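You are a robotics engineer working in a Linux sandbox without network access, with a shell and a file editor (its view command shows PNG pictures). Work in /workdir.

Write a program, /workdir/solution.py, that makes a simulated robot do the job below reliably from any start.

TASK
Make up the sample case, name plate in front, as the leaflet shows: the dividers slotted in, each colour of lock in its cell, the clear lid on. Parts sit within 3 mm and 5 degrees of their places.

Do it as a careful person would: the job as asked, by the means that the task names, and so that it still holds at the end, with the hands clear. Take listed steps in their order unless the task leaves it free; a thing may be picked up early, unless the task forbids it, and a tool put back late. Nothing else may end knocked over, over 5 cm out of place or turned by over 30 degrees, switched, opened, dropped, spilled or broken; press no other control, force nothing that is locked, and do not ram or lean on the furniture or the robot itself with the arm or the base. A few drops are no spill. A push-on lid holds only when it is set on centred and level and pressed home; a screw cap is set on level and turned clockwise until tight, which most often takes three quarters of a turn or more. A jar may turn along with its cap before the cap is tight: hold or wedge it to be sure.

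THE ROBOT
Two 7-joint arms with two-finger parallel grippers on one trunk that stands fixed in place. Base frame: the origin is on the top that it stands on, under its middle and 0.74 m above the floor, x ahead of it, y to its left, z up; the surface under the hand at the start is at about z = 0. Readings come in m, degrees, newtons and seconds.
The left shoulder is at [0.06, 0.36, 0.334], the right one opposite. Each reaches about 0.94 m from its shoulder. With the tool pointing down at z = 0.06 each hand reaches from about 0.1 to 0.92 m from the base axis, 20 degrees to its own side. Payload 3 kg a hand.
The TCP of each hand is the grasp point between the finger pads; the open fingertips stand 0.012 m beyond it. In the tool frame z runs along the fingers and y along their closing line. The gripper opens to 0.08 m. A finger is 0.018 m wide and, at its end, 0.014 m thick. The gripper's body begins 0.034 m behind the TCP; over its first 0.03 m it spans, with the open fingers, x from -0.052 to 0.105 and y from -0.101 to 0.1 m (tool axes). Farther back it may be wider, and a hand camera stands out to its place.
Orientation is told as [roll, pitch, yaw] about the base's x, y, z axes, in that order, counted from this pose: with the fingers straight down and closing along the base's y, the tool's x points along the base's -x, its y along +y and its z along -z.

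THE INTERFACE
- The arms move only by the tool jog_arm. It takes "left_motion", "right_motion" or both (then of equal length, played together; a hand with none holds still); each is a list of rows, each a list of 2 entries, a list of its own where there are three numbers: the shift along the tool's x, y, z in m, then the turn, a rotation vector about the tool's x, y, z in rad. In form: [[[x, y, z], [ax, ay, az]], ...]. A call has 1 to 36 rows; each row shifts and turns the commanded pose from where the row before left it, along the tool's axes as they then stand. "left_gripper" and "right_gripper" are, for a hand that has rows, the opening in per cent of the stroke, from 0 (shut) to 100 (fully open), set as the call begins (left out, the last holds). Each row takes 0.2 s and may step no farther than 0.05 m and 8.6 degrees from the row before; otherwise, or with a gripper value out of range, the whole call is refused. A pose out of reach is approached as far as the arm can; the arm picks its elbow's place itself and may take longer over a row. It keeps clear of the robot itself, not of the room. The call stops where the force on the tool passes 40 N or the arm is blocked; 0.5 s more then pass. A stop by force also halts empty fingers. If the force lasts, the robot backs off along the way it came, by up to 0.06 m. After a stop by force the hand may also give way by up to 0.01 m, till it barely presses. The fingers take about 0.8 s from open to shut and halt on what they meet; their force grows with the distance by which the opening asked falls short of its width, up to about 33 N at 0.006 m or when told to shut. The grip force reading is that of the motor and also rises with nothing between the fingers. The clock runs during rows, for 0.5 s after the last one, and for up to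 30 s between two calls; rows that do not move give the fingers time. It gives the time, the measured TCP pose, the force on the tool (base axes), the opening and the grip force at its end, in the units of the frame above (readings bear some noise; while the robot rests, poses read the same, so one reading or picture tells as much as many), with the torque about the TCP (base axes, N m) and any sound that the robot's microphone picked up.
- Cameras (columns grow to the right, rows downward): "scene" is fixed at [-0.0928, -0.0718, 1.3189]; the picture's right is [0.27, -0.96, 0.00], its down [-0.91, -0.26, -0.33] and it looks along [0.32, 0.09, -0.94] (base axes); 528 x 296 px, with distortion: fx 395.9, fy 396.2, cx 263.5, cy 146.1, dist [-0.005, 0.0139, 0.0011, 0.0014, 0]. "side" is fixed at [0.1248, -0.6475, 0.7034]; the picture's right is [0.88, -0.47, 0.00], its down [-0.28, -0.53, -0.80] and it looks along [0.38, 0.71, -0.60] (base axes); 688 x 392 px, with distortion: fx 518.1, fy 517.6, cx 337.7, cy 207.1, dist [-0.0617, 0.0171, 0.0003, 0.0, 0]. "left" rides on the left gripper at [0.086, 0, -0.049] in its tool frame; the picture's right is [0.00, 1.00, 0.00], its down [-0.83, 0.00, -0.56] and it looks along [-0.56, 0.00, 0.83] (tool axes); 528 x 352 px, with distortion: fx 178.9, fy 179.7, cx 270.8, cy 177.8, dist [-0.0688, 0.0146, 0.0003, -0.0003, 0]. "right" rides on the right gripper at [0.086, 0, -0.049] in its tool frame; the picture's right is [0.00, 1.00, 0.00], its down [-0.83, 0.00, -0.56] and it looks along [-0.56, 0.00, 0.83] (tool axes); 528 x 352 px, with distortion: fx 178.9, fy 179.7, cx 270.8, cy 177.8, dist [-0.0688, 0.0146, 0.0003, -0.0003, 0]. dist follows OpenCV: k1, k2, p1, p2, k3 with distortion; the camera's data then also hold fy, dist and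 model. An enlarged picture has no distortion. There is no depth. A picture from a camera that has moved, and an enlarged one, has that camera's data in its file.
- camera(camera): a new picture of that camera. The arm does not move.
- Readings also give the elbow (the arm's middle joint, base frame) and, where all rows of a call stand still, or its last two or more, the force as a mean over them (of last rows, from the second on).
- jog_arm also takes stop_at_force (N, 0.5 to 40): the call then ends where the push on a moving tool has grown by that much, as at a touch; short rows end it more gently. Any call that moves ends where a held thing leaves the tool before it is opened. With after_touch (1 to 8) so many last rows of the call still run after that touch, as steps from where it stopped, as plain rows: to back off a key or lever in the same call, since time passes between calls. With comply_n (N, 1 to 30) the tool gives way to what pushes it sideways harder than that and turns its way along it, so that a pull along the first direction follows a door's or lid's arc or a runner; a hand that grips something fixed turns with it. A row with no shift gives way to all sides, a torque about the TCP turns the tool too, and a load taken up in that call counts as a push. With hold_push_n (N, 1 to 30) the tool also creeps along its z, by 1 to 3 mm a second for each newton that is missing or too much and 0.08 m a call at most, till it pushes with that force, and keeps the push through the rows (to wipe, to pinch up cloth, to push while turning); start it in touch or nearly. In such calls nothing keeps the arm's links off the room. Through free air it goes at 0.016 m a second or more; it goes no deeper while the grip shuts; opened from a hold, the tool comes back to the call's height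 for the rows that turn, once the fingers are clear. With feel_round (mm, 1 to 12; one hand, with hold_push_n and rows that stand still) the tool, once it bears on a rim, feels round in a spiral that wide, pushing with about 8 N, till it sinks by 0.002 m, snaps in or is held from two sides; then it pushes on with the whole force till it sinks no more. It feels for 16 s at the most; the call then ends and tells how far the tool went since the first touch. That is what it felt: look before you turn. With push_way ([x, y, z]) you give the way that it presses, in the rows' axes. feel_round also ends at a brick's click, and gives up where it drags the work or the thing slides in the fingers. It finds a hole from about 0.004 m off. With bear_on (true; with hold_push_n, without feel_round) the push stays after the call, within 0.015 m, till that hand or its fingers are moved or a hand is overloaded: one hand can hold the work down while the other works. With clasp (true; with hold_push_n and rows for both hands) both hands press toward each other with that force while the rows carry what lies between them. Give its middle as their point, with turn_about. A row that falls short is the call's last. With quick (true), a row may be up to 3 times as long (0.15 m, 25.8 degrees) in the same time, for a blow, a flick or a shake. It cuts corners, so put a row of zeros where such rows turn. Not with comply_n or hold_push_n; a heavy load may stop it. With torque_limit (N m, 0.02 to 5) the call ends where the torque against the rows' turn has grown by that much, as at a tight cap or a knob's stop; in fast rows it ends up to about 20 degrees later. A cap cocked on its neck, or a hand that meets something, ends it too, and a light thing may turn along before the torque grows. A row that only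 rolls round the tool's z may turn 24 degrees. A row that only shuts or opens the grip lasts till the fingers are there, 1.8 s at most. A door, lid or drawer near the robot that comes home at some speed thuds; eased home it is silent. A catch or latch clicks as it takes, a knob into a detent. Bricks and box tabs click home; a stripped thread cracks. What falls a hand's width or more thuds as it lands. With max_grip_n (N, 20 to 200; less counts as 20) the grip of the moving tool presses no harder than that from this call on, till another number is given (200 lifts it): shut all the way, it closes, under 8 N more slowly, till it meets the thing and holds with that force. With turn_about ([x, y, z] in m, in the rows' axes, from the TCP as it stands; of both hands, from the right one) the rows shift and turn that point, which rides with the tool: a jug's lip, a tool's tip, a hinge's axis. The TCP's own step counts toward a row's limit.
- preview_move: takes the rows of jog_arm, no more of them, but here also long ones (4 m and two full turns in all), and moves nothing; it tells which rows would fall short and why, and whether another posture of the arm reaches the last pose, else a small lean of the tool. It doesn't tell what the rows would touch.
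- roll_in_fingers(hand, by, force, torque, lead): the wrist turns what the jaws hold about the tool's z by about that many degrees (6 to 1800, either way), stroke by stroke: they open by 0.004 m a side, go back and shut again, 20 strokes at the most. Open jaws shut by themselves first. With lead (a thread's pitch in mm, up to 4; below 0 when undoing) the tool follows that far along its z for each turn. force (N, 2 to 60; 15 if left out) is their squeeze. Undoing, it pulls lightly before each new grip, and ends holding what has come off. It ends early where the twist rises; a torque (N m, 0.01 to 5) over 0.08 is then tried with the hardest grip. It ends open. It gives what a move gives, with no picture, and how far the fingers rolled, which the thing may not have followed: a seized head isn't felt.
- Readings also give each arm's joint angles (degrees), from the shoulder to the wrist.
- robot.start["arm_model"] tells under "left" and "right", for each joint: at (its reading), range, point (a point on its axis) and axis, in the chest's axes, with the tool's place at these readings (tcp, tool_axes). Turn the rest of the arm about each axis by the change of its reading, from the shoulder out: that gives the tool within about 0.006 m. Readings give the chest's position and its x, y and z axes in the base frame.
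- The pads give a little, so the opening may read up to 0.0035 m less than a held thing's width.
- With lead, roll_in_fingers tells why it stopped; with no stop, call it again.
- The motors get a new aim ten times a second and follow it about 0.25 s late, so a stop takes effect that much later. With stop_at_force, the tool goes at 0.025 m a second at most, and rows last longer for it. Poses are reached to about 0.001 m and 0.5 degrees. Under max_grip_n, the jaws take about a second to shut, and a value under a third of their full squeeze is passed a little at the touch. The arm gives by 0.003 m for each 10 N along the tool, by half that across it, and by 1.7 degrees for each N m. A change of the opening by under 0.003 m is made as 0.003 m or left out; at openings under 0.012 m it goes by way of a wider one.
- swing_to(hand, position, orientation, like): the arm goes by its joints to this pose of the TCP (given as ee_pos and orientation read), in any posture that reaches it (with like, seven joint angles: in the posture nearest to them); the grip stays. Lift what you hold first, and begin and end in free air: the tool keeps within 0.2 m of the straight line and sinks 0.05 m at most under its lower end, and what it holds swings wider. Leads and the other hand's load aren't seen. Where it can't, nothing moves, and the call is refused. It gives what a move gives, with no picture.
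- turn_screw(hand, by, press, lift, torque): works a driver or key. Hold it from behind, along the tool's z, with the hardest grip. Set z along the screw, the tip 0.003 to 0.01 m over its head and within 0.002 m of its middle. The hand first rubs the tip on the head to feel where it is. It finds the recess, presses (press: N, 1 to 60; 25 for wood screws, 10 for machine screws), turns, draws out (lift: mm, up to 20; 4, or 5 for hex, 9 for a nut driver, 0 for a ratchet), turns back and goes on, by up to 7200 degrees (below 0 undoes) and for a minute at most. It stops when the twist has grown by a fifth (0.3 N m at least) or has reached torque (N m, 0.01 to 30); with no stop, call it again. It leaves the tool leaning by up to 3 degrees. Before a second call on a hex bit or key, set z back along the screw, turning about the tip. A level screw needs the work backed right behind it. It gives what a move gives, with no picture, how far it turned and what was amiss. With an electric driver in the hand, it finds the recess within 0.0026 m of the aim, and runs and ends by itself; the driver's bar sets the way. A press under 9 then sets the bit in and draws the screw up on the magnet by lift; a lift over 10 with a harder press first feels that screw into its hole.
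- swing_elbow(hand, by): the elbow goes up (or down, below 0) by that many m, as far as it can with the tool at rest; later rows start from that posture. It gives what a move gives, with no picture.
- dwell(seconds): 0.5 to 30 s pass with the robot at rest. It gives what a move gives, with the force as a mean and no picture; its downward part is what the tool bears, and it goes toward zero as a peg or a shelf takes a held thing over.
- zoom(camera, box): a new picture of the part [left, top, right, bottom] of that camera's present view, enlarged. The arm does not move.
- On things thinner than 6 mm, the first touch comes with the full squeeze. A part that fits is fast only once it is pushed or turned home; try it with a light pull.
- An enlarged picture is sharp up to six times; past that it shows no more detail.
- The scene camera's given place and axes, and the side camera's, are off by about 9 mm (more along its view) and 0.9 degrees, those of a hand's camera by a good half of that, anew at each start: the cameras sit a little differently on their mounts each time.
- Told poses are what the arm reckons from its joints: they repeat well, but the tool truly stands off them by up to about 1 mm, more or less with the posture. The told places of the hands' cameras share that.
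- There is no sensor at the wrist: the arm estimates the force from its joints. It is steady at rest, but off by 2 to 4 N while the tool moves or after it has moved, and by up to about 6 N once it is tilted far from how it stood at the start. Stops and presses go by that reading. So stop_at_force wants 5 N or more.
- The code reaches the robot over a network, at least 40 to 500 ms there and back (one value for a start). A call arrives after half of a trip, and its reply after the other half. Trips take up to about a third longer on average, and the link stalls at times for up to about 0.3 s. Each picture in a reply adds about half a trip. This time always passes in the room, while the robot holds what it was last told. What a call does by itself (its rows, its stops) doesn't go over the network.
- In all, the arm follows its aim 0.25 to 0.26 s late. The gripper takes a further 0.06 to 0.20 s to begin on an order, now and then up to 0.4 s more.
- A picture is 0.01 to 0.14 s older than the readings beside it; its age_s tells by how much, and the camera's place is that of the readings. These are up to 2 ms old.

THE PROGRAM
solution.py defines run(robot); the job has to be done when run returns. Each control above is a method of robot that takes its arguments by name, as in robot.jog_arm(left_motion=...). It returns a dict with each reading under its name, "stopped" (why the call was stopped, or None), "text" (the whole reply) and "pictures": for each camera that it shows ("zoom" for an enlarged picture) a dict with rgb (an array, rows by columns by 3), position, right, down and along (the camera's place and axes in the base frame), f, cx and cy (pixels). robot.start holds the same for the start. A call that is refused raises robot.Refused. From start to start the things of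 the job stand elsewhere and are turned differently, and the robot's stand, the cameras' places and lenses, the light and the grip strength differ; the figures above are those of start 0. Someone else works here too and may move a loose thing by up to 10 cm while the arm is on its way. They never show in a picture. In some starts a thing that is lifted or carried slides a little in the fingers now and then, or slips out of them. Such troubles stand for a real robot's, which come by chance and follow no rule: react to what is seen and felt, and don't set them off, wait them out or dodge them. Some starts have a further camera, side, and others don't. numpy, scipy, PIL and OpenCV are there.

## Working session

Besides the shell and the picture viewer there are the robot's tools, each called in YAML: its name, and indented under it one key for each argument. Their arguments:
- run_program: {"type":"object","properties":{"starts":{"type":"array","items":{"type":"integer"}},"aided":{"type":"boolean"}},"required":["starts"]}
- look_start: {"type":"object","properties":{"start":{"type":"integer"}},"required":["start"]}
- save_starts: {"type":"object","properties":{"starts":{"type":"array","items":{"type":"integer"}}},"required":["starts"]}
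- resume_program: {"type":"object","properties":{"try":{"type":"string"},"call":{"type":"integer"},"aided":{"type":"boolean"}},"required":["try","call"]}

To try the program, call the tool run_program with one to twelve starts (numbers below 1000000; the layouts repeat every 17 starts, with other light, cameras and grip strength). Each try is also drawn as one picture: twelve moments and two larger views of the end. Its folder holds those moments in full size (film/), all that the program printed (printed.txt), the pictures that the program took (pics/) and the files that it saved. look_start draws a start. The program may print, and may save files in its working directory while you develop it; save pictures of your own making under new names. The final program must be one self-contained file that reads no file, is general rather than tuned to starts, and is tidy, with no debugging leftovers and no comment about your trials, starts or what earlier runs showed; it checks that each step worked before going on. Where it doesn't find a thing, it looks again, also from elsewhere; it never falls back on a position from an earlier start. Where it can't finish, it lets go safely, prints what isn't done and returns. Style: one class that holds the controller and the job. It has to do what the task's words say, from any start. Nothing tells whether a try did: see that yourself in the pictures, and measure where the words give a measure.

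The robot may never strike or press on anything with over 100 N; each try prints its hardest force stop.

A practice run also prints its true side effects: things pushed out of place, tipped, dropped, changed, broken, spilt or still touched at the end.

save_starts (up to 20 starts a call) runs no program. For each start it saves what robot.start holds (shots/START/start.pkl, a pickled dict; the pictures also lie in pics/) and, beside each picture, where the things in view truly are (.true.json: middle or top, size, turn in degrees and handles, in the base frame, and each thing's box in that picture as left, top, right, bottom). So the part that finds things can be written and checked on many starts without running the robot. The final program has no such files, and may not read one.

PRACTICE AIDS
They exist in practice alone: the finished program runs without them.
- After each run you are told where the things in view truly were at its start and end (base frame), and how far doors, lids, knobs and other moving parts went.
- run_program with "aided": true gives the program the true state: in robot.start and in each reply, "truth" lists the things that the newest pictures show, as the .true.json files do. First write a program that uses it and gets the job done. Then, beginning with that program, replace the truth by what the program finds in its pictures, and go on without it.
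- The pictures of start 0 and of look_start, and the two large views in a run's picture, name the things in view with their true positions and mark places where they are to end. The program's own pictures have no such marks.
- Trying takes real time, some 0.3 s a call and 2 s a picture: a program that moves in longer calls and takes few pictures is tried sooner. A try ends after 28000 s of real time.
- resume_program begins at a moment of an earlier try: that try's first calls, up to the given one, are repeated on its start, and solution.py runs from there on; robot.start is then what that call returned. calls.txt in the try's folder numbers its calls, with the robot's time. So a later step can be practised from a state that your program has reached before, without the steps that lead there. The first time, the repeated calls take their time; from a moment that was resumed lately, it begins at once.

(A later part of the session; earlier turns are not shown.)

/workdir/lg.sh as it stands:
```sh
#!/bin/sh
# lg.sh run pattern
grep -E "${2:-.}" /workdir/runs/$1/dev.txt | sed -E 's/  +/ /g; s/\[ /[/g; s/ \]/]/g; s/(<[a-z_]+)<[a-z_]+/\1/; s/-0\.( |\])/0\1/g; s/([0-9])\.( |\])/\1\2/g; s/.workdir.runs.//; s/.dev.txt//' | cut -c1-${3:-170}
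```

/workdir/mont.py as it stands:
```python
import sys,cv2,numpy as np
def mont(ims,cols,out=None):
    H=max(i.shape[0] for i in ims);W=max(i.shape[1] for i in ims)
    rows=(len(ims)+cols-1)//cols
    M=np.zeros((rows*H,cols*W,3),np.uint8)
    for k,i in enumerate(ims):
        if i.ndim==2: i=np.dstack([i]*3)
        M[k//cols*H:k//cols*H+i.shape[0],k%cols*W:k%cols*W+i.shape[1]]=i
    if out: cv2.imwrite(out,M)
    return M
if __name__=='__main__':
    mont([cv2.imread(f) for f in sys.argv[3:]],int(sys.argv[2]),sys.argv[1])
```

```bash
cd /workdir && ./lg.sh 018_start37 'cell|feel|STOP' 400 | sed -E 's/(the force on the tool changed by as much as was asked|; the commanded)[^[]*//; s/(feel [a-z_<]+ [-0-9.]*).*/\1/' | cut -c1-150 | head -24;  ./lg.sh 018_start37 ' cell' 100 | tail -n +4 | awk 'NR%2==0'
```

```text
[11 t1093] colour_in_cell [6.5 -0.9]
[11 t1093] cell [8 -1.1 -3.1] 0.29 blu err [-1.6 -0.2 -9] -1.9 tilt 32
[11 t1099] feel tip_in<centre_lock 0.9
[11 t1106] STOP follow<move stopped in row 8 (right hand): [0.2307, 0.0293, 0.0431] [1.4, 0.4, 1.1] 0.0
[11 t1110] STOP follow<move stopped in row 2 (right hand): [0.231, 0.0291, 0.0433] [1.2, -0.3, 1.8] 0.0
[11 t1113] feel slide<tip_in 4.9
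[13 t1118] colour_in_cell [5.7 -0.2]
[13 t1118] cell [7.1 -0.5 0.8] 0.33 blu err [-1.5 0 -9] 1.1 tilt 31
[13 t1123] feel tip_in<centre_lock -0.2
[13 t1134] STOP follow<move stopped in row 8 (right hand): [0.2312, 0.0287, 0.0438] [-0.8, -0.5, 0.1] 0.0
[13 t1138] STOP follow<move stopped in row 2 (right hand): [0.2316, 0.0288, 0.0439] [-0.7, -0.6, 1.2] 0.0
[13 t1140] feel slide<tip_in 5.5
[15 t1145] colour_in_cell [4.1 -0.1]
[15 t1145] cell [9.3 -0.1 1.3] 0.55 blu err [1.9 0 -8] 1.6 tilt 30
[15 t1153] STOP follow<move stopped in row 7 (right hand): [0.2402, 0.0298, 0.048] [0.5, 0.6, 1.0] 0.0
[15 t1156] STOP follow<move stopped in row 2 (right hand): [0.2404, 0.0301, 0.048] [0.9, 0.6, 1.4] 0.0
[15 t1159] feel slide<nudge 9.6
[15 t1165] feel tip_in<centre_lock -0.4
[15 t1175] STOP follow<move stopped in row 8 (right hand): [0.2307, 0.0284, 0.0439] [-0.7, -0.2, 2.6] 0.0
[15 t1179] STOP follow<move stopped in row 2 (right hand): [0.2307, 0.0284, 0.0438] [-0.8, 0.1, 1.8] 0.0
[15 t1182] feel slide<tip_in 5.5
[17 t1186] colour_in_cell [4 -0.2]
[17 t1186] cell [9 -0.2 1.5] 0.53 blu err [1.5 -0.1 -8] 1.8 tilt 30
[17 t1194] STOP follow<move stopped in row 7 (right hand): [0.2407, 0.0294, 0.048] [-1.0, -1.1, 2.4] 0.0
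[19 t1226] cell [9 -0.2 -0.6] 0.50 blu err [1.6 -0.3 -8] -1.3 tilt 30
[23 t1306] cell [9.7 -0.5 -1] 0.52 blu err [2.4 -0.3 -8] -0.8 tilt 30
[25 t1346] cell [8 -0.2 1.6] 0.54 blu err [1.8 0 -8] 1.7 tilt 29
[29 t1428] cell [8 -0.2 1.3] 0.60 blu err [2 -0.2 -8] 1.5 tilt 29
[33 t1505] cell [8.3 -0.5 -1.1] 0.51 blu err [1.3 -0.2 -8] -1.0 tilt 29
[37 t1583] cell [8.1 -0.3 1.3] 0.55 blu err [1.2 0 -8] 1.4 tilt 29
[39 t1625] cell [9 -0.6 0.6] 0.57 blu err [2.4 -0.3 -8] 0.7 tilt 29
[43 t1701] cell [9.2 -0.5 0.8] 0.57 blu err [2.6 0 -8] 0.8 tilt 29
[47 t1783] cell [8.5 -0.2 1.3] 0.53 blu err [2 0.1 -8] 1.4 tilt 29
[51 t1861] cell [8.1 -0.4 -1.2] 0.55 blu err [1.5 -0.1 -8] -1.2 tilt 29
[53 t1900] cell [8.3 -0.3 1.5] 0.56 blu err [1.9 0.3 -8] 1.5 tilt 29
[57 t1977] cell [7.4 -0.5 -0.8] 0.53 blu err [2.1 -0.1 -7] -0.8 tilt 25
[61 t2017] cell [2.5 -0.6 0] 0.86 blu err [1 -0.3 0] -0.1 tilt 0
[65 t2048] cell [1.6 -0.4 0.1] 0.86 blu err [1.3 -0.1 0] 0.0 tilt 0
[73 t2121] cell [4.6 0.4 0.5] 0.60 bla err [0.4 0.6 0] 0.6 tilt 0
[77 t2155] cell [1.8 -0.7 4.4] 0.58 bla err [0.5 -0.6 0] 1.6 tilt 0
[81 t2189] cell [2.5 2.7 -1.8] 0.39 bla err [2.7 4.4 0] 4.2 tilt 0
[83 t2237] TROUBLE the lock does not stay in the middle of its cell left 
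[87 t2258] cell [3.8 1.8 0.7] 0.45 bla err [4.2 3.8 0] 4.7 tilt 0
[91 t2290] cell [-0.8 -1.1 -0.4] 0.55 bla err [0.8 -0.6 0] 1.6 tilt 0
```

```bash
cd /workdir && ./lg.sh 018_start37 'STOP.*40|SOUND' 250 | head -4;  ./lg.sh 018_start37 '^\[(55|57|59) .*(cell|feel|slide)' 110; ./lg.sh 018_start37 ' cell.*bla' 100;  python3 off.py 018_start37 11 25 73 81 87 91
```

```text
[15 t1153] STOP follow<move stopped in row 7 (right hand): the force on the tool changed by as much as was asked; the commanded pose now l [0.2402, 0.0298, 0.048] [0.5, 0.6, 1.0] 0.0
[15 t1156] STOP follow<move stopped in row 2 (right hand): the force on the tool changed by as much as was asked; the commanded pose now l [0.2404, 0.0301, 0.048] [0.9, 0.6, 1.4] 0.0
[17 t1194] STOP follow<move stopped in row 7 (right hand): the force on the tool changed by as much as was asked; the commanded pose now l [0.2407, 0.0294, 0.048] [-1.0, -1.1, 2.4] 0.0
[17 t1198] STOP follow<move stopped in row 3 (right hand): the force on the tool changed by as much as was asked; the commanded pose now l [0.2404, 0.0295, 0.0479] [-1.1, -1.4, 1.5] 0.0
[55 t1938] colour_in_cell [3.3 -0.4]
[55 t1938] cell [8.6 -0.4 0.7] 0.50 blu err [2.3 0.1 -8] 0.6 tilt 29
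[55 t1943] STOP follow<move stopped in row 7 (right hand): the force on the tool changed by as much as was ask
[55 t1947] STOP follow<move stopped in row 3 (right hand): the force on the tool changed by as much as was ask
[55 t1950] feel slide<nudge 9.6 [0.6 0.4 9.6 -0.1 0.1 0.3] [-0.1, 0.1, 0.5]
[55 t1952] slide [-8.6 0.6 0 0 0 -0.7]
[55 t1956] feel tip_in<centre_lock -0.9 [0.1 -0.6 -0.9 0.1 -0.1 -0.3] [0.5, -0.4, 0.2]
[55 t1966] STOP follow<move stopped in row 8 (right hand): the force on the tool changed by as much as was ask
[55 t1970] STOP follow<move stopped in row 2 (right hand): the force on the tool changed by as much as was ask
[55 t1972] feel slide<tip_in 5.2 [0.1 -0.2 5.2 0.2 -0.1 -0.3] [0.9, 0.0, 0.4]
[55 t1974] slide [0 0 0 0 0 0]
[57 t1977] colour_in_cell [-3.4 -0.2]
[57 t1977] cell [7.4 -0.5 -0.8] 0.53 blu err [2.1 -0.1 -7] -0.8 tilt 25
[57 t1985] STOP follow<move stopped in row 7 (right hand): the force on the tool changed by as much as was ask
[57 t1990] feel slide<nudge 0.1 [-0.5 -0.1 0.1 -0.3 -0.2 0] [-0.5, -0.4, 0.7]
[57 t1991] STOP follow<move stopped in row 4 (right hand): the force on the tool passed its limit at 40 N (the
[57 t1996] slide [-7.4 0.4 0 0 0 0.8]
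[59 t1999] colour_in_cell [-6.6 -0.7]
[59 t1999] cell [3.2 -0.7 0.7] 0.87 blu err [0.9 0.2 0] -0.3 tilt 0
[59 t2009] feel slide<nudge -0.8 [-0.1 -0.1 -0.8 -0.1 -0.1 -0.2] [0.2, -0.3, -0.4]
[59 t2014] slide [-3.2 0.8 0 0 0 -0.7]
[71 t2103] cell [5.7 0.7 -0.4] 0.58 bla err [0.5 1 0] -0.3 tilt 0
[73 t2121] cell [4.6 0.4 0.5] 0.60 bla err [0.4 0.6 0] 0.6 tilt 0
[75 t2139] cell [3.2 1.1 -3.1] 0.46 bla err [0.9 1.1 0] -3.0 tilt 0
[77 t2155] cell [1.8 -0.7 4.4] 0.58 bla err [0.5 -0.6 0] 1.6 tilt 0
[79 t2171] cell [3.9 1.9 5.1] 0.48 bla err [3.5 2.9 0] 6.2 tilt 0
[81 t2189] cell [2.5 2.7 -1.8] 0.39 bla err [2.7 4.4 0] 4.2 tilt 0
[83 t2215] cell [3.5 1.4 1.4] 0.44 bla err [3.9 3.2 0] 7.5 tilt 0
[85 t2240] cell [-0.6 -1.9 -3.7] 0.52 bla err [0.3 -0.5 0] 2.3 tilt 0
[87 t2258] cell [3.8 1.8 0.7] 0.45 bla err [4.2 3.8 0] 4.7 tilt 0
[89 t2275] cell [-2.4 -3 -2.9] 0.53 bla err [0.6 0.3 0] 2.1 tilt 0
[91 t2290] cell [-0.8 -1.1 -0.4] 0.55 bla err [0.8 -0.6 0] 1.6 tilt 0
```

View /workdir/v/a.png

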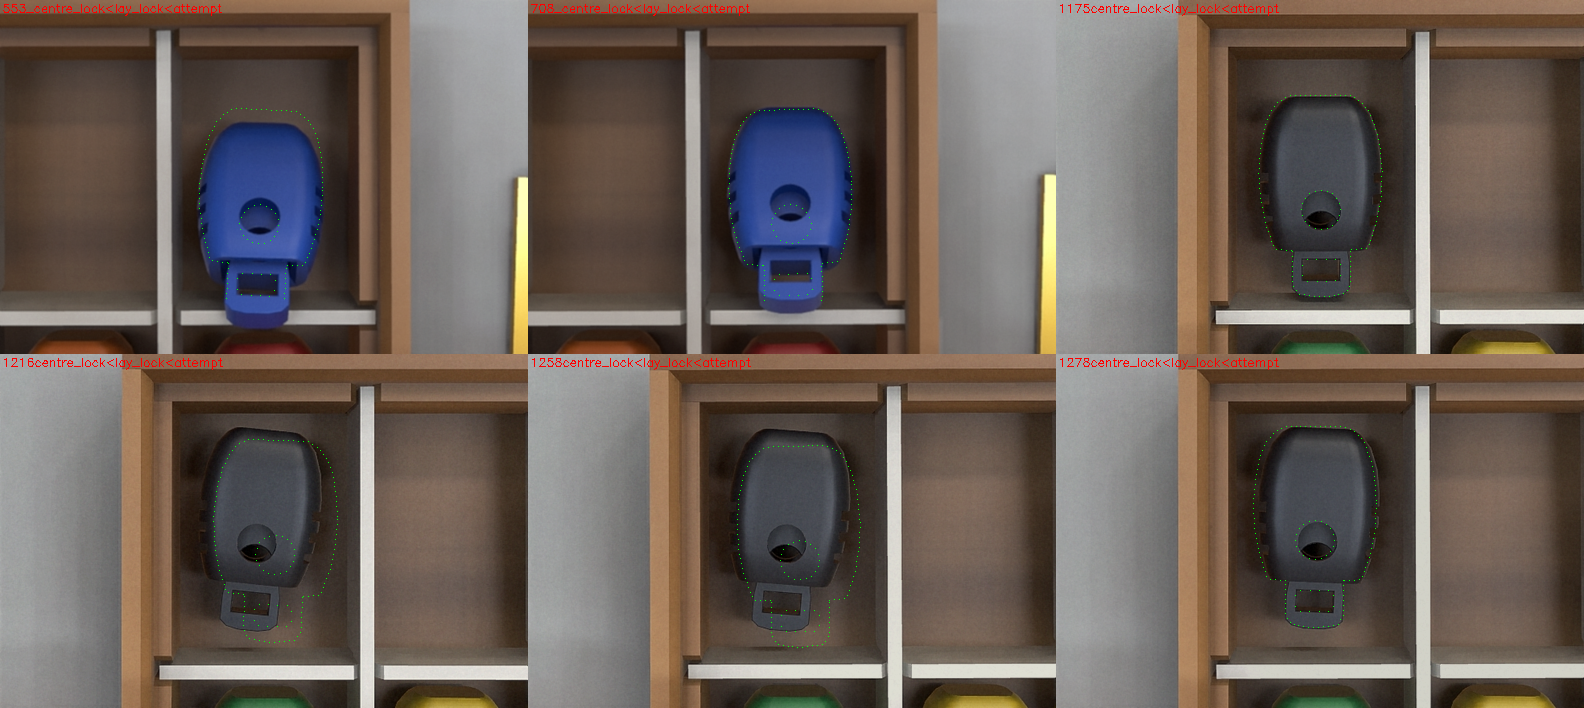

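```bash
cd /workdir && wc -l src/*.py && cat src/head.py src/const.py src/geom.py src/vision.py
```

```text
   38 src/const.py
   87 src/dev.py
  200 src/find.py
   71 src/geom.py
   20 src/head.py
  759 src/job.py
  315 src/vision.py
 1490 total
"""Makes up the sample case: dividers slotted in, each lock in its cell, the lid on.

Lengths are in metres, angles in degrees, poses are 4 x 4 matrices in the base frame.
A hand's frame has the TCP at its origin, z up the fingers, y along their closing
line and x away from the hand's camera. A thing's frame has its origin in the middle
of its underside. Its x points away from the name plate (case, lid), along the strip
(divider), toward the long divider (rack) or toward the plunger (lock).
"""
import itertools
from functools import partial
from types import SimpleNamespace

import cv2
import numpy as np
from scipy.ndimage import gaussian_filter1d, maximum_filter1d
from scipy.optimize import least_squares
from scipy.spatial.transform import Rotation

inv, norm = np.linalg.inv, np.linalg.norm

# The robot.
SIDE = {"left": 1, "right": -1}
SHOULDER = np.array([0.06, 0.36])
WRIST_MIDDLE = -45.0
TO_TOOL = np.array([-1.0, 1.0, -1.0])
CAMERA = np.array([[0, 0.82659, 0.5628, -0.086], [1, 0, 0, 0],
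                   [0, 0.5628, -0.82659, 0.049], [0, 0, 0, 1]])
STROKE, FINGERTIP = 0.08, 0.012

# The parts, as half sizes and heights.
CASE, RIM, LINING = (0.070, 0.098), (0.066, 0.094), (0.060, 0.088)
CASE_TOP, LEDGE, FLOOR = 0.038, 0.031, 0.006
SLOT_PITCH, ROW_OFFSET = 0.04475, 0.03075
LONG, SHORT, STRIP, STRIP_TOP = 0.0915, 0.0635, 0.0015, 0.024
RACK, RACK_TOP = (0.056, 0.040), 0.005
LID, LID_FRAME, LID_TOP, KNOB_TOP = (0.063, 0.091), 0.004, 0.0032, 0.023
LOCK_TOP, LOCK_MIDDLE = 0.0184, -0.0045
LOCK_X = np.array([-23.6, -22.1, -20.1, -16.6, -11.6, -5.6, 0.4, 6.4, 12.4]) / 1000
LOCK_HALF_WIDTH = np.array([7.9, 10.1, 11.7, 13.2, 14.3, 14.8, 14.5, 13.4, 11.3]) / 1000
LOCK_HALF_HEIGHT = np.array([6.5, 8.0, 8.7, 9.1, 9.2, 9.2, 9.2, 9.0, 8.2]) / 1000

RACK_SLOTS = (-0.048, -0.016, 0.016, 0.048)
HUES = {"red": 0, "orange": 21, "yellow": 47, "green": 133, "blue": 225, "purple": 267}

# What the leaflet shows, as seen from the name plate: the back row, then the front row.
PLAN = ("red", "orange", "yellow", "green", "blue", "purple", "white", "black")

# The leaflets lean back behind the parts, and a wall stands behind them.
LEAFLET_SLOPE, LEAFLET_DEPTH = 0.53, 0.17

# How the hands work.
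HAND_OUTLINE = np.array([(x, side * y, z) for side in (1, -1) for x, y, z in (
    (0.046, 0.012, 0.034), (0.012, 0.096, 0.034), (-0.012, 0.096, 0.034), (-0.105, 0.03, 0.034),
    (0.03, 0.055, 0.034), (-0.06, 0.05, 0.034), (0.009, 0.033, -FINGERTIP),
    (0.06, 0.04, 0.11), (0.06, 0.04, 0.2), (0.05, 0.05, 0.3), (-0.05, 0.05, 0.3))])
CRUISE, HOVER = 0.075, 0.056
LOOKOUTS = ((0.39, -0.06), (0.39, 0.2), (0.28, 0.08), (0.28, -0.15), (0.3, 0.33), (0.39, -0.3))


# ---------------------------------------------------------------- geometry

def frame(x=0.0, y=0.0, z=0.0, yaw=0.0, pitch=0.0, roll=0.0):
    pose = np.eye(4)
    pose[:3, :3] = Rotation.from_euler("xyz", [roll, pitch, yaw], degrees=True).as_matrix()
    pose[:3, 3] = x, y, z
    return pose


def place(pose, points):
    return np.asarray(points, float) @ pose[:3, :3].T + pose[:3, 3]


def wrap(angle, period=360.0):
    return (angle + period / 2) % period - period / 2


def yaw_of(pose):
    return np.degrees(np.arctan2(pose[1, 0], pose[0, 0]))


def tilt_of(pose):
    return np.degrees(np.arccos(np.clip(pose[2, 2], -1, 1)))


def level(pose, z=0.0):
    return frame(pose[0, 3], pose[1, 3], z, yaw_of(pose))


def raised(pose, dz):
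    return frame(z=dz) @ pose


def apart(a, b):
    """The distance and the angle between two poses."""
    turn = Rotation.from_matrix(a[:3, :3].T @ b[:3, :3])
    return norm(a[:3, 3] - b[:3, 3]), np.degrees(turn.magnitude())


def near(a, b, distance, angle=180):
    return bool(np.all(np.less_equal(apart(a, b), (distance, angle))))


def straight(a, b, step):
    """Poses that lead from a to b in a straight line."""
    distance, angle = apart(a, b)
    count = int(max(distance / step, angle / min(8.0, step * 800))) + 1
    turn = Rotation.from_matrix(a[:3, :3].T @ b[:3, :3]).as_rotvec()
    poses = []
    for share in np.arange(1, count + 1) / count:
        pose = np.eye(4)
        pose[:3, :3] = a[:3, :3] @ Rotation.from_rotvec(turn * share).as_matrix()
        pose[:3, 3] = a[:3, 3] + share * (b[:3, 3] - a[:3, 3])
        poses.append(pose)
    return poses


def polar(hand, pose):
    """Radius and bearing from the shoulder, height, wrist turn, pitch and roll."""
    dx, dy = pose[:2, 3] - SHOULDER * [1, SIDE[hand]]
    bearing = np.degrees(np.arctan2(dy, dx))
    roll, pitch, yaw = Rotation.from_matrix(pose[:3, :3]).as_euler("xyz", degrees=True)
    wrist = wrap(SIDE[hand] * (yaw - bearing) - WRIST_MIDDLE) + WRIST_MIDDLE
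    return np.array([np.hypot(dx, dy), bearing, pose[2, 3], wrist, pitch, roll])


def from_polar(hand, radius, bearing, z, wrist, pitch, roll):
    x, y = SHOULDER * [1, SIDE[hand]] + frame(yaw=bearing)[:2, 0] * radius
    return frame(x, y, z, bearing + SIDE[hand] * wrist, pitch, roll)


# ---------------------------------------------------------------- pictures

def project(view, points):
    local = place(inv(view.eye), points)
    return local[..., :2] / np.maximum(local[..., 2:], 1e-3) * view.f + view.centre


def sample(image, pixels, outside=None):
    border = cv2.BORDER_REPLICATE if outside is None else cv2.BORDER_CONSTANT
    return cv2.remap(image, pixels.astype(np.float32), None, cv2.INTER_LINEAR,
                     borderMode=border, borderValue=outside or 0)


def ramp(value, zero, one):
    return np.clip((value - zero) / (one - zero), 0, 1).astype(np.float32)


def table_colour(rgb):
    """The colour of the grey table, which fills much of a wide picture."""
    pixels = cv2.blur(rgb, (5, 5))[::3, ::3].reshape(-1, 3)
    colour = np.median(pixels, 0)
    for limit in (0.25, 0.12, 0.06):
        shade = pixels / colour
        tint = np.ptp(shade, axis=1) / (shade.max(1) + 1e-3) + (shade.max(1) < 0.5)
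        colour = np.median(pixels[tint <= max(limit, np.quantile(tint, 0.1))], 0)
    return colour


def hsv(rgb):
    return cv2.split(cv2.cvtColor(cv2.GaussianBlur(rgb, (0, 0), 0.8), cv2.COLOR_RGB2HSV))


def hidden(points, eye, boxes):
    """Which points the boxes (lowest and highest corner) hide from the eye."""
    boxes = np.asarray(boxes, float)
    ray = (eye - points + 1e-12)[:, None]
    a = (boxes[:, 0] + 2e-4 - points[:, None]) / ray
    b = (boxes[:, 1] - 2e-4 - points[:, None]) / ray
    enter, leave = np.minimum(a, b).max(2), np.maximum(a, b).min(2)
    return ((enter < leave) & (leave > 0) & (enter < 1)).any(1)


def hand_boxes(opening):
    """The fingertips, the fingers above them and the gripper's body."""
    boxes = [[(-0.026, -0.102, 0.036), (0.052, 0.102, 0.13)]]
    for x, inner, outer, low, high in ((0.0095, 0, 0.0147, -FINGERTIP, 0.007),
                                       (0.0105, 0.008, 0.022, 0.007, 0.016),
                                       (0.011, 0.012, 0.036, 0.016, 0.036)):
        for side in (1, -1):
            y = sorted(side * (opening / 2 + np.array([inner, outer])))
            boxes.append([(-x, y[0], low), (x, y[1], high)])
    return np.array(boxes)


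def in_sight(view, points):
    """Which points lie in the picture and behind none of the view's screens."""
    pixels = project(view, points)
    seen = ((pixels > 3) & (pixels < np.array(view.rgb.shape[1::-1]) - 4)).all(1)
    for pose, boxes in view.screens:
        seen &= ~hidden(place(inv(pose), points), place(inv(pose), view.eye[:3, 3]), boxes)
    return seen


# ---------------------------------------------------------------- edge models
# A model gives, for an eye in the thing's frame, rows of a point and the edge's way there.

def stroke(corners, gap=0.005, closed=False):
    corners = np.asarray(corners, float)
    ends = np.roll(corners, -1, 0)
    rows = []
    for a, b in zip(corners, ends if closed else ends[:-1]):
        count = max(1, round(norm(b - a) / gap))
        shares = (np.arange(count)[:, None] + 0.5) / count
        rows.append(np.c_[a + shares * (b - a), np.tile((b - a) / norm(b - a), (count, 1))])
    return np.vstack(rows)


def rectangle(half, z, gap=0.005):
    x, y = half
    return stroke([(x, -y, z), (x, y, z), (-x, y, z), (-x, -y, z)], gap, True)


def circle(x, radius, z, count):
    turn = np.linspace(0, 2 * np.pi, count, endpoint=False)
    cos, sin = np.cos(turn), np.sin(turn)
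    return np.c_[x + radius * cos, radius * sin, 0 * turn + z, -sin, cos, 0 * turn]


def reverse(rows):
    return rows * [1, 1, 1, -1, -1, -1]


def case_walls():
    (x, y), boxes = CASE, []
    for (a, b), top in ((RIM, CASE_TOP), (LINING, LEDGE)):
        boxes += [[(-x, -y, 0), (x, -b, top)], [(-x, b, 0), (x, y, top)],
                  [(-x, -y, 0), (-a, y, top)], [(a, -y, 0), (x, y, top)]]
    return boxes


def case_outline(eye):
    corners = itertools.product((-CASE[0], CASE[0]), (-CASE[1], CASE[1]), (0, CASE_TOP))
    return outline(np.array(list(corners)), eye, 0.005)


def case_model(eye):
    rows = np.vstack([rectangle(CASE, CASE_TOP, 0.005), rectangle(RIM, CASE_TOP, 0.008),
                      rectangle(LINING, LEDGE, 0.008), rectangle(CASE, 0.0005, 0.008)])
    return rows[~hidden(rows[:, :3], eye, case_walls())]


def lid_model(eye):
    """Both borders of the brass frame."""
    inner = reverse(rectangle(np.subtract(LID, LID_FRAME), LID_TOP))
    return np.vstack([rectangle(LID, LID_TOP), inner])


def divider_top(half):
    """The bright upper face of a divider, but for a border that a narrow side face blurs."""
    cuts = [k * SLOT_PITCH + side for k in (-1, 0, 1) for side in (-0.0033, 0.0033)]
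    ends = [-half] + (cuts if half == LONG else []) + [half]
    rows, z = [], STRIP_TOP
    for a, b in zip(ends[::2], ends[1::2]):
        rows += [stroke([(a, -STRIP, z), (b, -STRIP, z)], 0.003),
                 stroke([(b, STRIP, z), (a, STRIP, z)], 0.003),
                 stroke([(b, -0.0005, z), (b, 0.0005, z)], 0.0002 if b == half else 0.001),
                 stroke([(a, 0.0005, z), (a, -0.0005, z)], 0.0002 if a == -half else 0.001)]
    rows = np.vstack(rows)

    def model(eye):
        slant = np.cross(eye - rows[:, :3], rows[:, 3:])[:, 2] / (eye[2] - z)
        return rows[(slant < 0.008) | (slant > 0.15) | (rows[:, 3] == 0)]

    return model


def divider_outline(half):
    corners = np.array(list(itertools.product((-half, half), (-STRIP, STRIP), (0, STRIP_TOP))))
    return lambda eye: outline(corners, eye, 0.001)


def outline(corners, eye, gap):
    """The outline of a convex body."""
    ahead = (corners.mean(0) - eye) / norm(corners.mean(0) - eye)
    across = np.linalg.svd(ahead[None])[2][1]
    flat = (corners - eye) @ np.c_[across, np.cross(across, ahead)]
    flat /= ((corners - eye) @ ahead)[:, None]
    flat *= norm(corners.mean(0) - eye)
    order = cv2.convexHull((flat * 1000).astype(np.float32), returnPoints=False)[:, 0]
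    order = np.r_[order, order[0]]
    run = np.r_[0, np.cumsum(norm(np.diff(flat[order], axis=0), axis=1))]
    at = np.arange(gap / 2, run[-1], gap)
    ways = np.diff(corners[order], axis=0)[np.searchsorted(run, at) - 1]
    points = [np.interp(at, run, column) for column in corners[order].T]
    return np.c_[np.transpose(points), ways / norm(ways, axis=1)[:, None]]


def lock_body(points):
    """Below 1 for points inside the lock's rounded body."""
    x, y, z = np.moveaxis(points, -1, 0)
    width = np.interp(x, LOCK_X, LOCK_HALF_WIDTH, 1e-6, 1e-6)
    height = np.interp(x, LOCK_X, LOCK_HALF_HEIGHT, 1e-6, 1e-6)
    return abs(y / width) ** 3.5 + abs((z - 0.009) / height) ** 3.5


def lock_corners(above):
    """Corners of the lock's body and plunger, above that share of their half height."""
    turn = np.linspace(0, 2 * np.pi, 28, endpoint=False)[:, None]
    up = np.maximum(np.sign(np.sin(turn)) * abs(np.sin(turn)) ** (2 / 3.5), above)
    out = np.sign(np.cos(turn)) * (1 - abs(up) ** 3.5) ** (1 / 3.5)
    body = np.dstack([LOCK_X + 0 * turn, LOCK_HALF_WIDTH * out, 0.009 + LOCK_HALF_HEIGHT * up])
    plunger = [(x, side * y, 0.009 + 0.0052 * z) for side in (1, -1) for z in (np.sign(above), 1)
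               for x, y in ((0.01, 0.0068), (0.021, 0.0068), (0.023, 0.0055), (0.0237, 0.001))]
    return body.reshape(-1, 3), np.array(plunger)


def lock_model(eye, above=-1.0):
    """The outlines of the lock's body and plunger, the plunger's window and the cord hole."""
    body, plunger = lock_corners(above)
    rim = outline(body, eye, 0.0012)
    rim = rim[~hidden(rim[:, :3] * 2 - eye, eye, [[plunger.min(0), plunger.max(0)]])]
    window = reverse(rectangle((0.0025, 0.0044), 0.0142, 0.002)) + [0.0175, 0, 0, 0, 0, 0]
    nose = np.vstack([outline(plunger, eye, 0.0012), window])
    rays = (eye - nose[:, :3]) / norm(eye - nose[:, :3], axis=1)[:, None]
    passed = nose[:, None, :3] + rays[:, None] * np.linspace(-0.04, 0.04, 81)[:, None]
    hole = reverse(circle(0.003, 0.0045, 0.018, 20))
    return np.vstack([rim, nose[lock_body(passed).min(1) > 1], hole])


# ---------------------------------------------------------------- fitting models to pictures
# A change of pose is a shift along and a turn about the thing's own x, y and z.

def changed(pose, change):
    step = np.eye(4)
    step[:3, :3] = Rotation.from_rotvec(change[3:], degrees=True).as_matrix()
    step[:3, 3] = change[:3]
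    return pose @ step


def drawn(view, model, pose):
    """The model's points in sight, their pixels, normals and motion per change of pose."""
    rows = model(place(inv(pose), view.eye[:3, 3]))
    rows = rows[in_sight(view, place(pose, rows[:, :3]))]
    points = rows[:, :3]
    pixels = project(view, place(pose, points))
    ways = project(view, place(pose, points + 1e-4 * rows[:, 3:])) - pixels
    normals = np.c_[ways[:, 1], -ways[:, 0]] / (norm(ways, axis=1)[:, None] + 1e-12)
    motion = [(project(view, place(changed(pose, change), points)) - pixels) / change.sum()
              for change in np.diag([1e-5] * 3 + [1e-2] * 3)]
    return points, pixels, normals, np.stack(motion, -1)


def pixels_per_mm(view, pose):
    return view.f / max(place(inv(view.eye), pose[:3, 3])[2], 0.03) / 1000


def nearest_edges(view, pixels, normals, reach, shade=None):
    """How far along each normal the picture has an edge, and whether it has one.

    With a shade (a picture of one channel), only edges at which that rises count.
    """
    steps = np.arange(-reach - 3, reach + 3.01, 0.5)
    lines = pixels[:, None] + steps[:, None] * normals[:, None]
    along = normals[:, None, ::-1] * [1, -1]
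    image = view.rgb if shade is None else shade
    profile = np.mean([sample(image, lines + k * along) for k in range(-2, 3)], 0)
    slope = 2 * gaussian_filter1d(profile, 1.6, axis=1, order=1)
    if shade is None:
        slope = np.sqrt((slope ** 2).mean(2)) / (profile.mean((1, 2))[:, None] + 0.15)
    peak = (slope == maximum_filter1d(slope, 3, axis=1)) & (abs(steps) <= reach) & (slope > 0.012)
    merit = peak * np.minimum(slope, 0.15) * np.exp(-(steps / reach) ** 2)
    row, best = np.arange(len(pixels)), np.clip(merit.argmax(1), 1, len(steps) - 2)
    a, b, c = (slope[row, best + k] for k in (-1, 0, 1))
    between = np.clip(0.25 * (a - c) / (a - 2 * b + c - 1e-9), -0.5, 0.5)
    return steps[best] + between, merit.max(1) > 0


def sweep(view, model, pose, spread, shade=None):
    """The pose within the spread at which the model lies best on the picture's edges."""
    _, pixels, normals, motion = drawn(view, model, pose)
    if len(pixels) < 12:
        return pose
    blur = max(0.8, 0.45 * pixels_per_mm(view, pose))
    image = cv2.GaussianBlur(np.log(view.rgb + 0.15) if shade is None else shade, (0, 0), blur)
    gx, gy = (cv2.Sobel(image, -1, k, 1 - k, ksize=1) * blur for k in (1, 0))
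    nx, ny = normals.T
    if shade is None:
        field = np.dstack([(gx * gx).mean(2), (gx * gy).mean(2), (gy * gy).mean(2)])
        weights = np.float32(np.c_[nx * nx, 2 * nx * ny, ny * ny])
    else:
        field, weights = np.dstack([gx, gy]), np.float32(normals)
    speeds = np.quantile(abs(np.einsum("ni,nik->nk", normals, motion)), 0.97, axis=0)
    counts = np.asarray(spread) * speeds / (1.8 * blur)
    while np.prod(2 * np.round(counts) + 1) > 60000:
        counts *= 0.95
    axes = [np.linspace(-s, s, 2 * n + 1) if n else [0] for s, n in zip(spread, map(round, counts))]
    changes = np.array(list(itertools.product(*axes)), np.float32)
    scores = []
    for part in np.array_split(changes, len(changes) // 4000 + 1):
        moved = np.float32(pixels) + np.tensordot(part, np.float32(motion), (1, 2))
        slope = np.maximum(np.einsum("cni,ni->cn", sample(field, moved, 0), weights), 0)
        slope = np.sqrt(slope) if shade is None else slope
        scores.append((slope / (slope + 0.12)).mean(1))
    return changed(pose, changes[np.concatenate(scores).argmax()].astype(float))


def fit(view, model, pose, spread, shade=None, loose=0):
    """The model's pose in the picture, and the share of its edges found there.

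    The pose is sought within the spread; loose adds freedom for the fine fit alone.
    """
    pose = sweep(view, model, pose, spread, shade)
    scale = pixels_per_mm(view, pose)
    stiffness = 1 / (np.add(spread, loose) + 1e-7) ** 2
    close, total, share = max(0.7 if shade is None else 1.1, 0.35 * scale), np.zeros(6), 0.0
    for reach in (1.5, 1.5, 1.2, 1.0, 0.8, 0.8, 0.8):
        _, pixels, normals, motion = drawn(view, model, pose)
        if len(pixels) < 12:
            return pose, 0.0
        offsets, found = nearest_edges(view, pixels, normals, max(2.0, reach * scale), shade)
        slopes = np.einsum("ni,nik->nk", normals, motion)
        change = np.zeros(6)
        for _ in range(4):
            weights = found / (close ** 2 / 2 + (offsets - slopes @ change) ** 2)
            change = np.linalg.solve(slopes.T * weights @ slopes + np.diag(stiffness),
                                     slopes.T * weights @ offsets - stiffness * total)
        pose, total = changed(pose, change), total + change
        share = np.mean(found & (abs(offsets - slopes @ change) < close))
    return pose, share


def on_table(shift, turn):
    """The spread of a thing that can only slide and turn."""
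    return np.array([shift, shift, 0, 0, 0, turn])


def solve_mount(views, poses):
    """The camera's mount and the case's pose that explain all views, and the worst misfit."""
    marks = np.array([(x * CASE[0], y * CASE[1], CASE_TOP) for x in (1, -1) for y in (1, -1)])
    seen = [project(view, place(pose, marks)) for view, pose in zip(views, poses)]

    def unpack(values):
        return (changed(CAMERA, values[:6] * ([0.001] * 3 + [1] * 3)),
                level(poses[0]) @ frame(*values[6:8] / 1000, yaw=values[8]))

    def misfit(values):
        mount, case = unpack(values)
        tried = [SimpleNamespace(eye=v.hand @ mount, f=v.f, centre=v.centre) for v in views]
        errors = [project(v, place(case, marks)) - pixels for v, pixels in zip(tried, seen)]
        return np.r_[np.ravel(errors), values[:6] * ([0.02] * 3 + [1.0] * 3)]

    result = least_squares(misfit, np.zeros(9))
    return *unpack(result.x), abs(result.fun[:-6]).max()
```

```bash
cd /workdir && cat src/find.py
```

```text
# ---------------------------------------------------------------- finding things
# A shade tells for each pixel, from 0 to 1, how much it looks like some material.

def wood(view):
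    hue, saturation, _ = hsv(view.rgb)
    return ramp(abs(wrap(hue - 28)), 30, 20) * ramp(saturation, 0.1, 0.3)


def brass(view):
    hue, saturation, _ = hsv(view.rgb)
    return ramp(hue, 30, 35) * ramp(hue, 70, 62) * ramp(saturation, 0.1, 0.4)


def pale(view):
    return np.log(view.rgb.min(2) + 0.15)


def dye(view, colour):
    hue, saturation, value = hsv(view.rgb)
    if colour == "black":
        return ramp(value, 0.7, 0.5) * ramp(saturation, 0.3, 0.2)
    if colour == "white":
        size = int(pixels_per_mm(view, level(view.hand)) * 36) + 1
        ground = cv2.morphologyEx(value, cv2.MORPH_OPEN, np.ones((size, size)))
        return ramp(value / np.maximum(ground, 0.85), 1.1, 1.3) * ramp(saturation, 0.2, 0.12)
    depth = (0.45, 0.7) if colour == "orange" else (0.12, 0.28)
    return ramp(abs(wrap(hue - HUES[colour])), 14, 8) * ramp(saturation * value, *depth)


def against_floor(view, cell):
    """A shade that rises from the colour in a cell's corners to that in its middle."""
    x, y = np.meshgrid(*[np.linspace(-0.002, 0.002, 5)] * 2)

    def colour(spots, z):
        points = np.vstack([np.dstack([x + a, y + b, 0 * x + z]) for a, b in spots])
        return np.median(sample(view.rgb, project(view, place(cell, points))), (0, 1))

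    floor = colour([(0.022, 0.013), (0.022, -0.013), (0.016, 0.015), (0.016, -0.015)], 0.004)
    way = colour([(-0.009, 0.002), (-0.009, -0.002)], LOCK_TOP) - floor
    weights = way - 0.8 * floor * (way @ floor) / (floor @ floor)
    return ramp((view.rgb - floor) @ weights, 0, way @ weights)


def plan_view(view, image, around, reach, z, cell):
    """The image as seen from above at the height z, and the place of each of its pixels."""
    steps = np.arange(-round(reach / cell), round(reach / cell) + 1) * cell
    x, y = np.meshgrid(around[0] + steps, around[1] + steps, indexing="ij")
    points = np.dstack([x, y, 0 * x + z])
    seen = in_sight(view, points.reshape(-1, 3)).reshape(x.shape)
    return sample(image, project(view, points), 0) * seen, points


def scan(view, shade, z, pattern, yaws, cell=0.002, area=None):
    """Scores and poses of the best matches of a pattern of rectangles (sign, x, half sizes)."""
    around, reach = area or view.area
    radius = max(np.hypot(abs(x) + a, b) for _, x, a, b in pattern)
    plan, points = plan_view(view, shade, around, reach + radius, z, cell)
    grid = plan_view(view, shade, (0, 0), radius, 0, cell)[1]
    scores = []
    for yaw in yaws:
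        u, v, _ = np.moveaxis(place(frame(yaw=-yaw), grid), -1, 0)
        kernel = 0 * u
        for sign, x, a, b in pattern:
            cover = ramp(np.minimum(a - abs(u - x), b - abs(v)), -cell / 2, cell / 2)
            kernel += cover * (sign - kernel)
        kernel /= np.where(kernel > 0, kernel[kernel > 0].sum(), -kernel[kernel < 0].sum())
        scores.append(cv2.filter2D(plan, -1, np.float32(kernel)))
    turns = np.asarray(yaws)[np.argmax(scores, 0)]
    scores = np.max(scores, 0) * (abs(points[..., :2] - around[:2]).max(2) <= reach)
    matches = []
    while len(matches) < 8 and scores.max() > 0.2:
        best = np.unravel_index(scores.argmax(), scores.shape)
        matches.append((scores[best], frame(*points[best][:2], yaw=turns[best])))
        scores[norm(points - points[best], axis=2) < 0.7 * radius] = 0
    return matches


def fit_case(view, pose, spread, loose=0):
    pose = fit(view, case_outline, pose, spread, wood(view), loose)[0]
    return fit(view, case_model, pose, np.zeros(6), loose=np.add(spread, loose))


def fit_lid(view, pose, spread, loose=0):
    pose = sweep(view, lid_model, pose, spread, brass(view))
    yellowness = view.rgb[..., 1] - view.rgb[..., 2]
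    return fit(view, lid_model, pose, np.zeros(6), yellowness, np.add(spread, loose))


def fit_lock_in_cell(view, cell):
    """Fits the lock's upper part only, since its flanks mirror the floor and fade into it."""
    shade = against_floor(view, cell)
    models = [partial(lock_model, above=above) for above in (0.75, 0.3, 0.6, 0.85)]
    guesses = [sweep(view, models[0], cell @ frame(yaw=yaw), on_table(0.008, 10), shade)
               for yaw in (0, -18, 18)]
    pose, _ = best_of(fit(view, models[0], guess, on_table(0.001, 4), shade) for guess in guesses)
    return best_of(fit(view, model, pose, on_table(0.001, 4), shade) for model in models)


def colour_in_cell(view, cell, colour):
    """The middle, in the cell's frame, of a broad patch of that colour; None without one."""
    red, _, blue = cv2.split(cv2.blur(view.rgb, (5, 5)))
    shade = dye(view, colour) if colour in HUES else np.float32(blue > 0.92 * red)
    plan, points = plan_view(view, shade, cell[:2, 3], 0.05, FLOOR + LOCK_TOP, 0.001)
    points = place(inv(cell), points)
    inside = (abs(points[..., :2]) < (0.036, 0.026)).all(2)
    depth = cv2.distanceTransform(np.uint8((plan > 0.3) & inside), cv2.DIST_L2, 3)
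    return points[depth > 0.7 * depth.max()].mean(0) if depth.max() > 5.5 else None


def fit_divider(view, half, pose, spread, loose=0):
    return fit(view, divider_top(half), pose, spread, pale(view), loose)


def best_of(fits):
    return max(fits, key=lambda found: found[1], default=(None, 0.0))


def find_case(view, height):
    pattern = [(-1, 0, 0.086, 0.114), (1, 0, *CASE), (0.2, 0, 0.052, 0.080)]
    matches = scan(view, wood(view), 0.025, pattern, np.arange(-90, 90, 3), 0.003)
    return best_of(fit_case(view, pose, [0.016, 0.016, height, 0, 0, 6]) for _, pose in matches[:3])


def find_lid(view):
    pattern = [(sign, 0, LID[0] + out, LID[1] + out)
               for sign, out in ((-1, 0.006), (1, 0.001), (-1, -0.005), (0, -0.01))]
    matches = scan(view, brass(view), LID_TOP, pattern, np.arange(-90, 90, 2))
    return best_of(fit_lid(view, pose, on_table(0.006, 3)) for _, pose in matches[:2])


def rack_slot(rack, x):
    return rack @ frame(x, 0, RACK_TOP, 90)


def find_rack(view):
    """The rack with the dividers in it (half length and pose), and how well these fit."""
    pattern = [(-1, 0, 0.070, 0.056), (1, 0, *RACK)]
    fits = []
    for _, rack in scan(view, wood(view), RACK_TOP, pattern, range(-90, 90, 3))[:3]:
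        dividers, shares = [], [0.0]
        for x in RACK_SLOTS:
            for half in (LONG, SHORT):
                pose, share = fit_divider(view, half, rack_slot(rack, x), [0.02, 0.01, 0, 0, 0, 8])
                if share > 0.8:
                    dividers.append((half, pose))
                    shares.append(share)
                    break
        fits.append(((rack, dividers), sum(shares)))
    return best_of(fits)


def find_lock(view, colour):
    """The pose and the merit of what looks most like the lock of that colour."""
    pattern = [(-1, 0, 0.031, 0.022), (1, -0.0055, 0.018, 0.011), (1, -0.004, 0.013, 0.014),
               (1, 0.017, 0.0065, 0.0068)]
    shade, fits = dye(view, colour), []
    for score, pose in scan(view, shade, 0.01, pattern, range(0, 360, 10))[:5]:
        guesses = [fit(view, lock_model, pose @ turn, on_table(0.006, 14), shade)[0]
                   for turn in (frame(), frame(-0.006, yaw=180))]
        pose, share = best_of(fit(view, lock_model, guess, on_table(0.002, 6)) for guess in guesses)
        fits.append((pose, share * min(1.0, score / 0.55)))
    return best_of(fits)


def find_leaflet(*views):
    """The foot of the leaning leaflets: the nearest long, thin, dark line across the table."""
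    pattern = [(-1, 0, 0.014, 0.16), (0, 0.004, 0.007, 0.16), (1, 0, 0.0015, 0.16)]
    matches = []
    for view in views:
        _, saturation, value = hsv(view.rgb)
        line = cv2.morphologyEx(np.log(value + 0.1), cv2.MORPH_BLACKHAT, np.ones((5, 5)))
        plain = cv2.erode(ramp(saturation, 0.25, 0.15) * ramp(value, 0.4, 0.5), np.ones((7, 7)))
        matches += scan(view, ramp(line, 0.01, 0.06) * plain, 0, pattern,
                        np.arange(-12, 12.1, 0.75), area=(view.eye[:2, 3] + [0.2, 0], 0.22))
    best = max([score for score, _ in matches], default=0)
    return min([pose for score, pose in matches if score > max(0.35, 0.75 * best)],
               key=lambda pose: pose[0, 3], default=None)


def plate_seen(view, case):
    """How much brass shows in the middle of the wall that the pose takes for the front."""
    if place(inv(case), view.eye[:3, 3])[0] > -CASE[0] - 0.01:
        return 0.0
    y, z = np.meshgrid(np.linspace(-0.018, 0.018, 19), np.linspace(0.008, 0.03, 12))
    pixels = project(view, place(case, np.dstack([0 * y - CASE[0] - 0.001, y, z])))
    return float(sample(brass(view), pixels, 0).mean())


def things_round(view, lock):
    """Points on whatever stands near a lock, from a picture taken straight above it."""
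    _, saturation, value = hsv(view.rgb)
    taken = (saturation > 0.3) | (value < 0.5) | (dye(view, "white") > 0.6)
    plan, points = plan_view(view, np.float32(taken), lock[:2, 3], 0.085, 0.009, 0.001)
    x, y, _ = np.moveaxis(place(inv(lock), points), -1, 0)
    taken = np.uint8((plan > 0.5) & ((abs(x) > 0.027) | (abs(y) > 0.0175)))
    taken = cv2.morphologyEx(taken, cv2.MORPH_OPEN, np.ones((3, 3)))
    border = taken > cv2.erode(taken, np.ones((3, 3)))
    return np.vstack([points[border][::2], points[::6, ::6][taken[::6, ::6] > 0]]) + [0, 0, 0.006]
```

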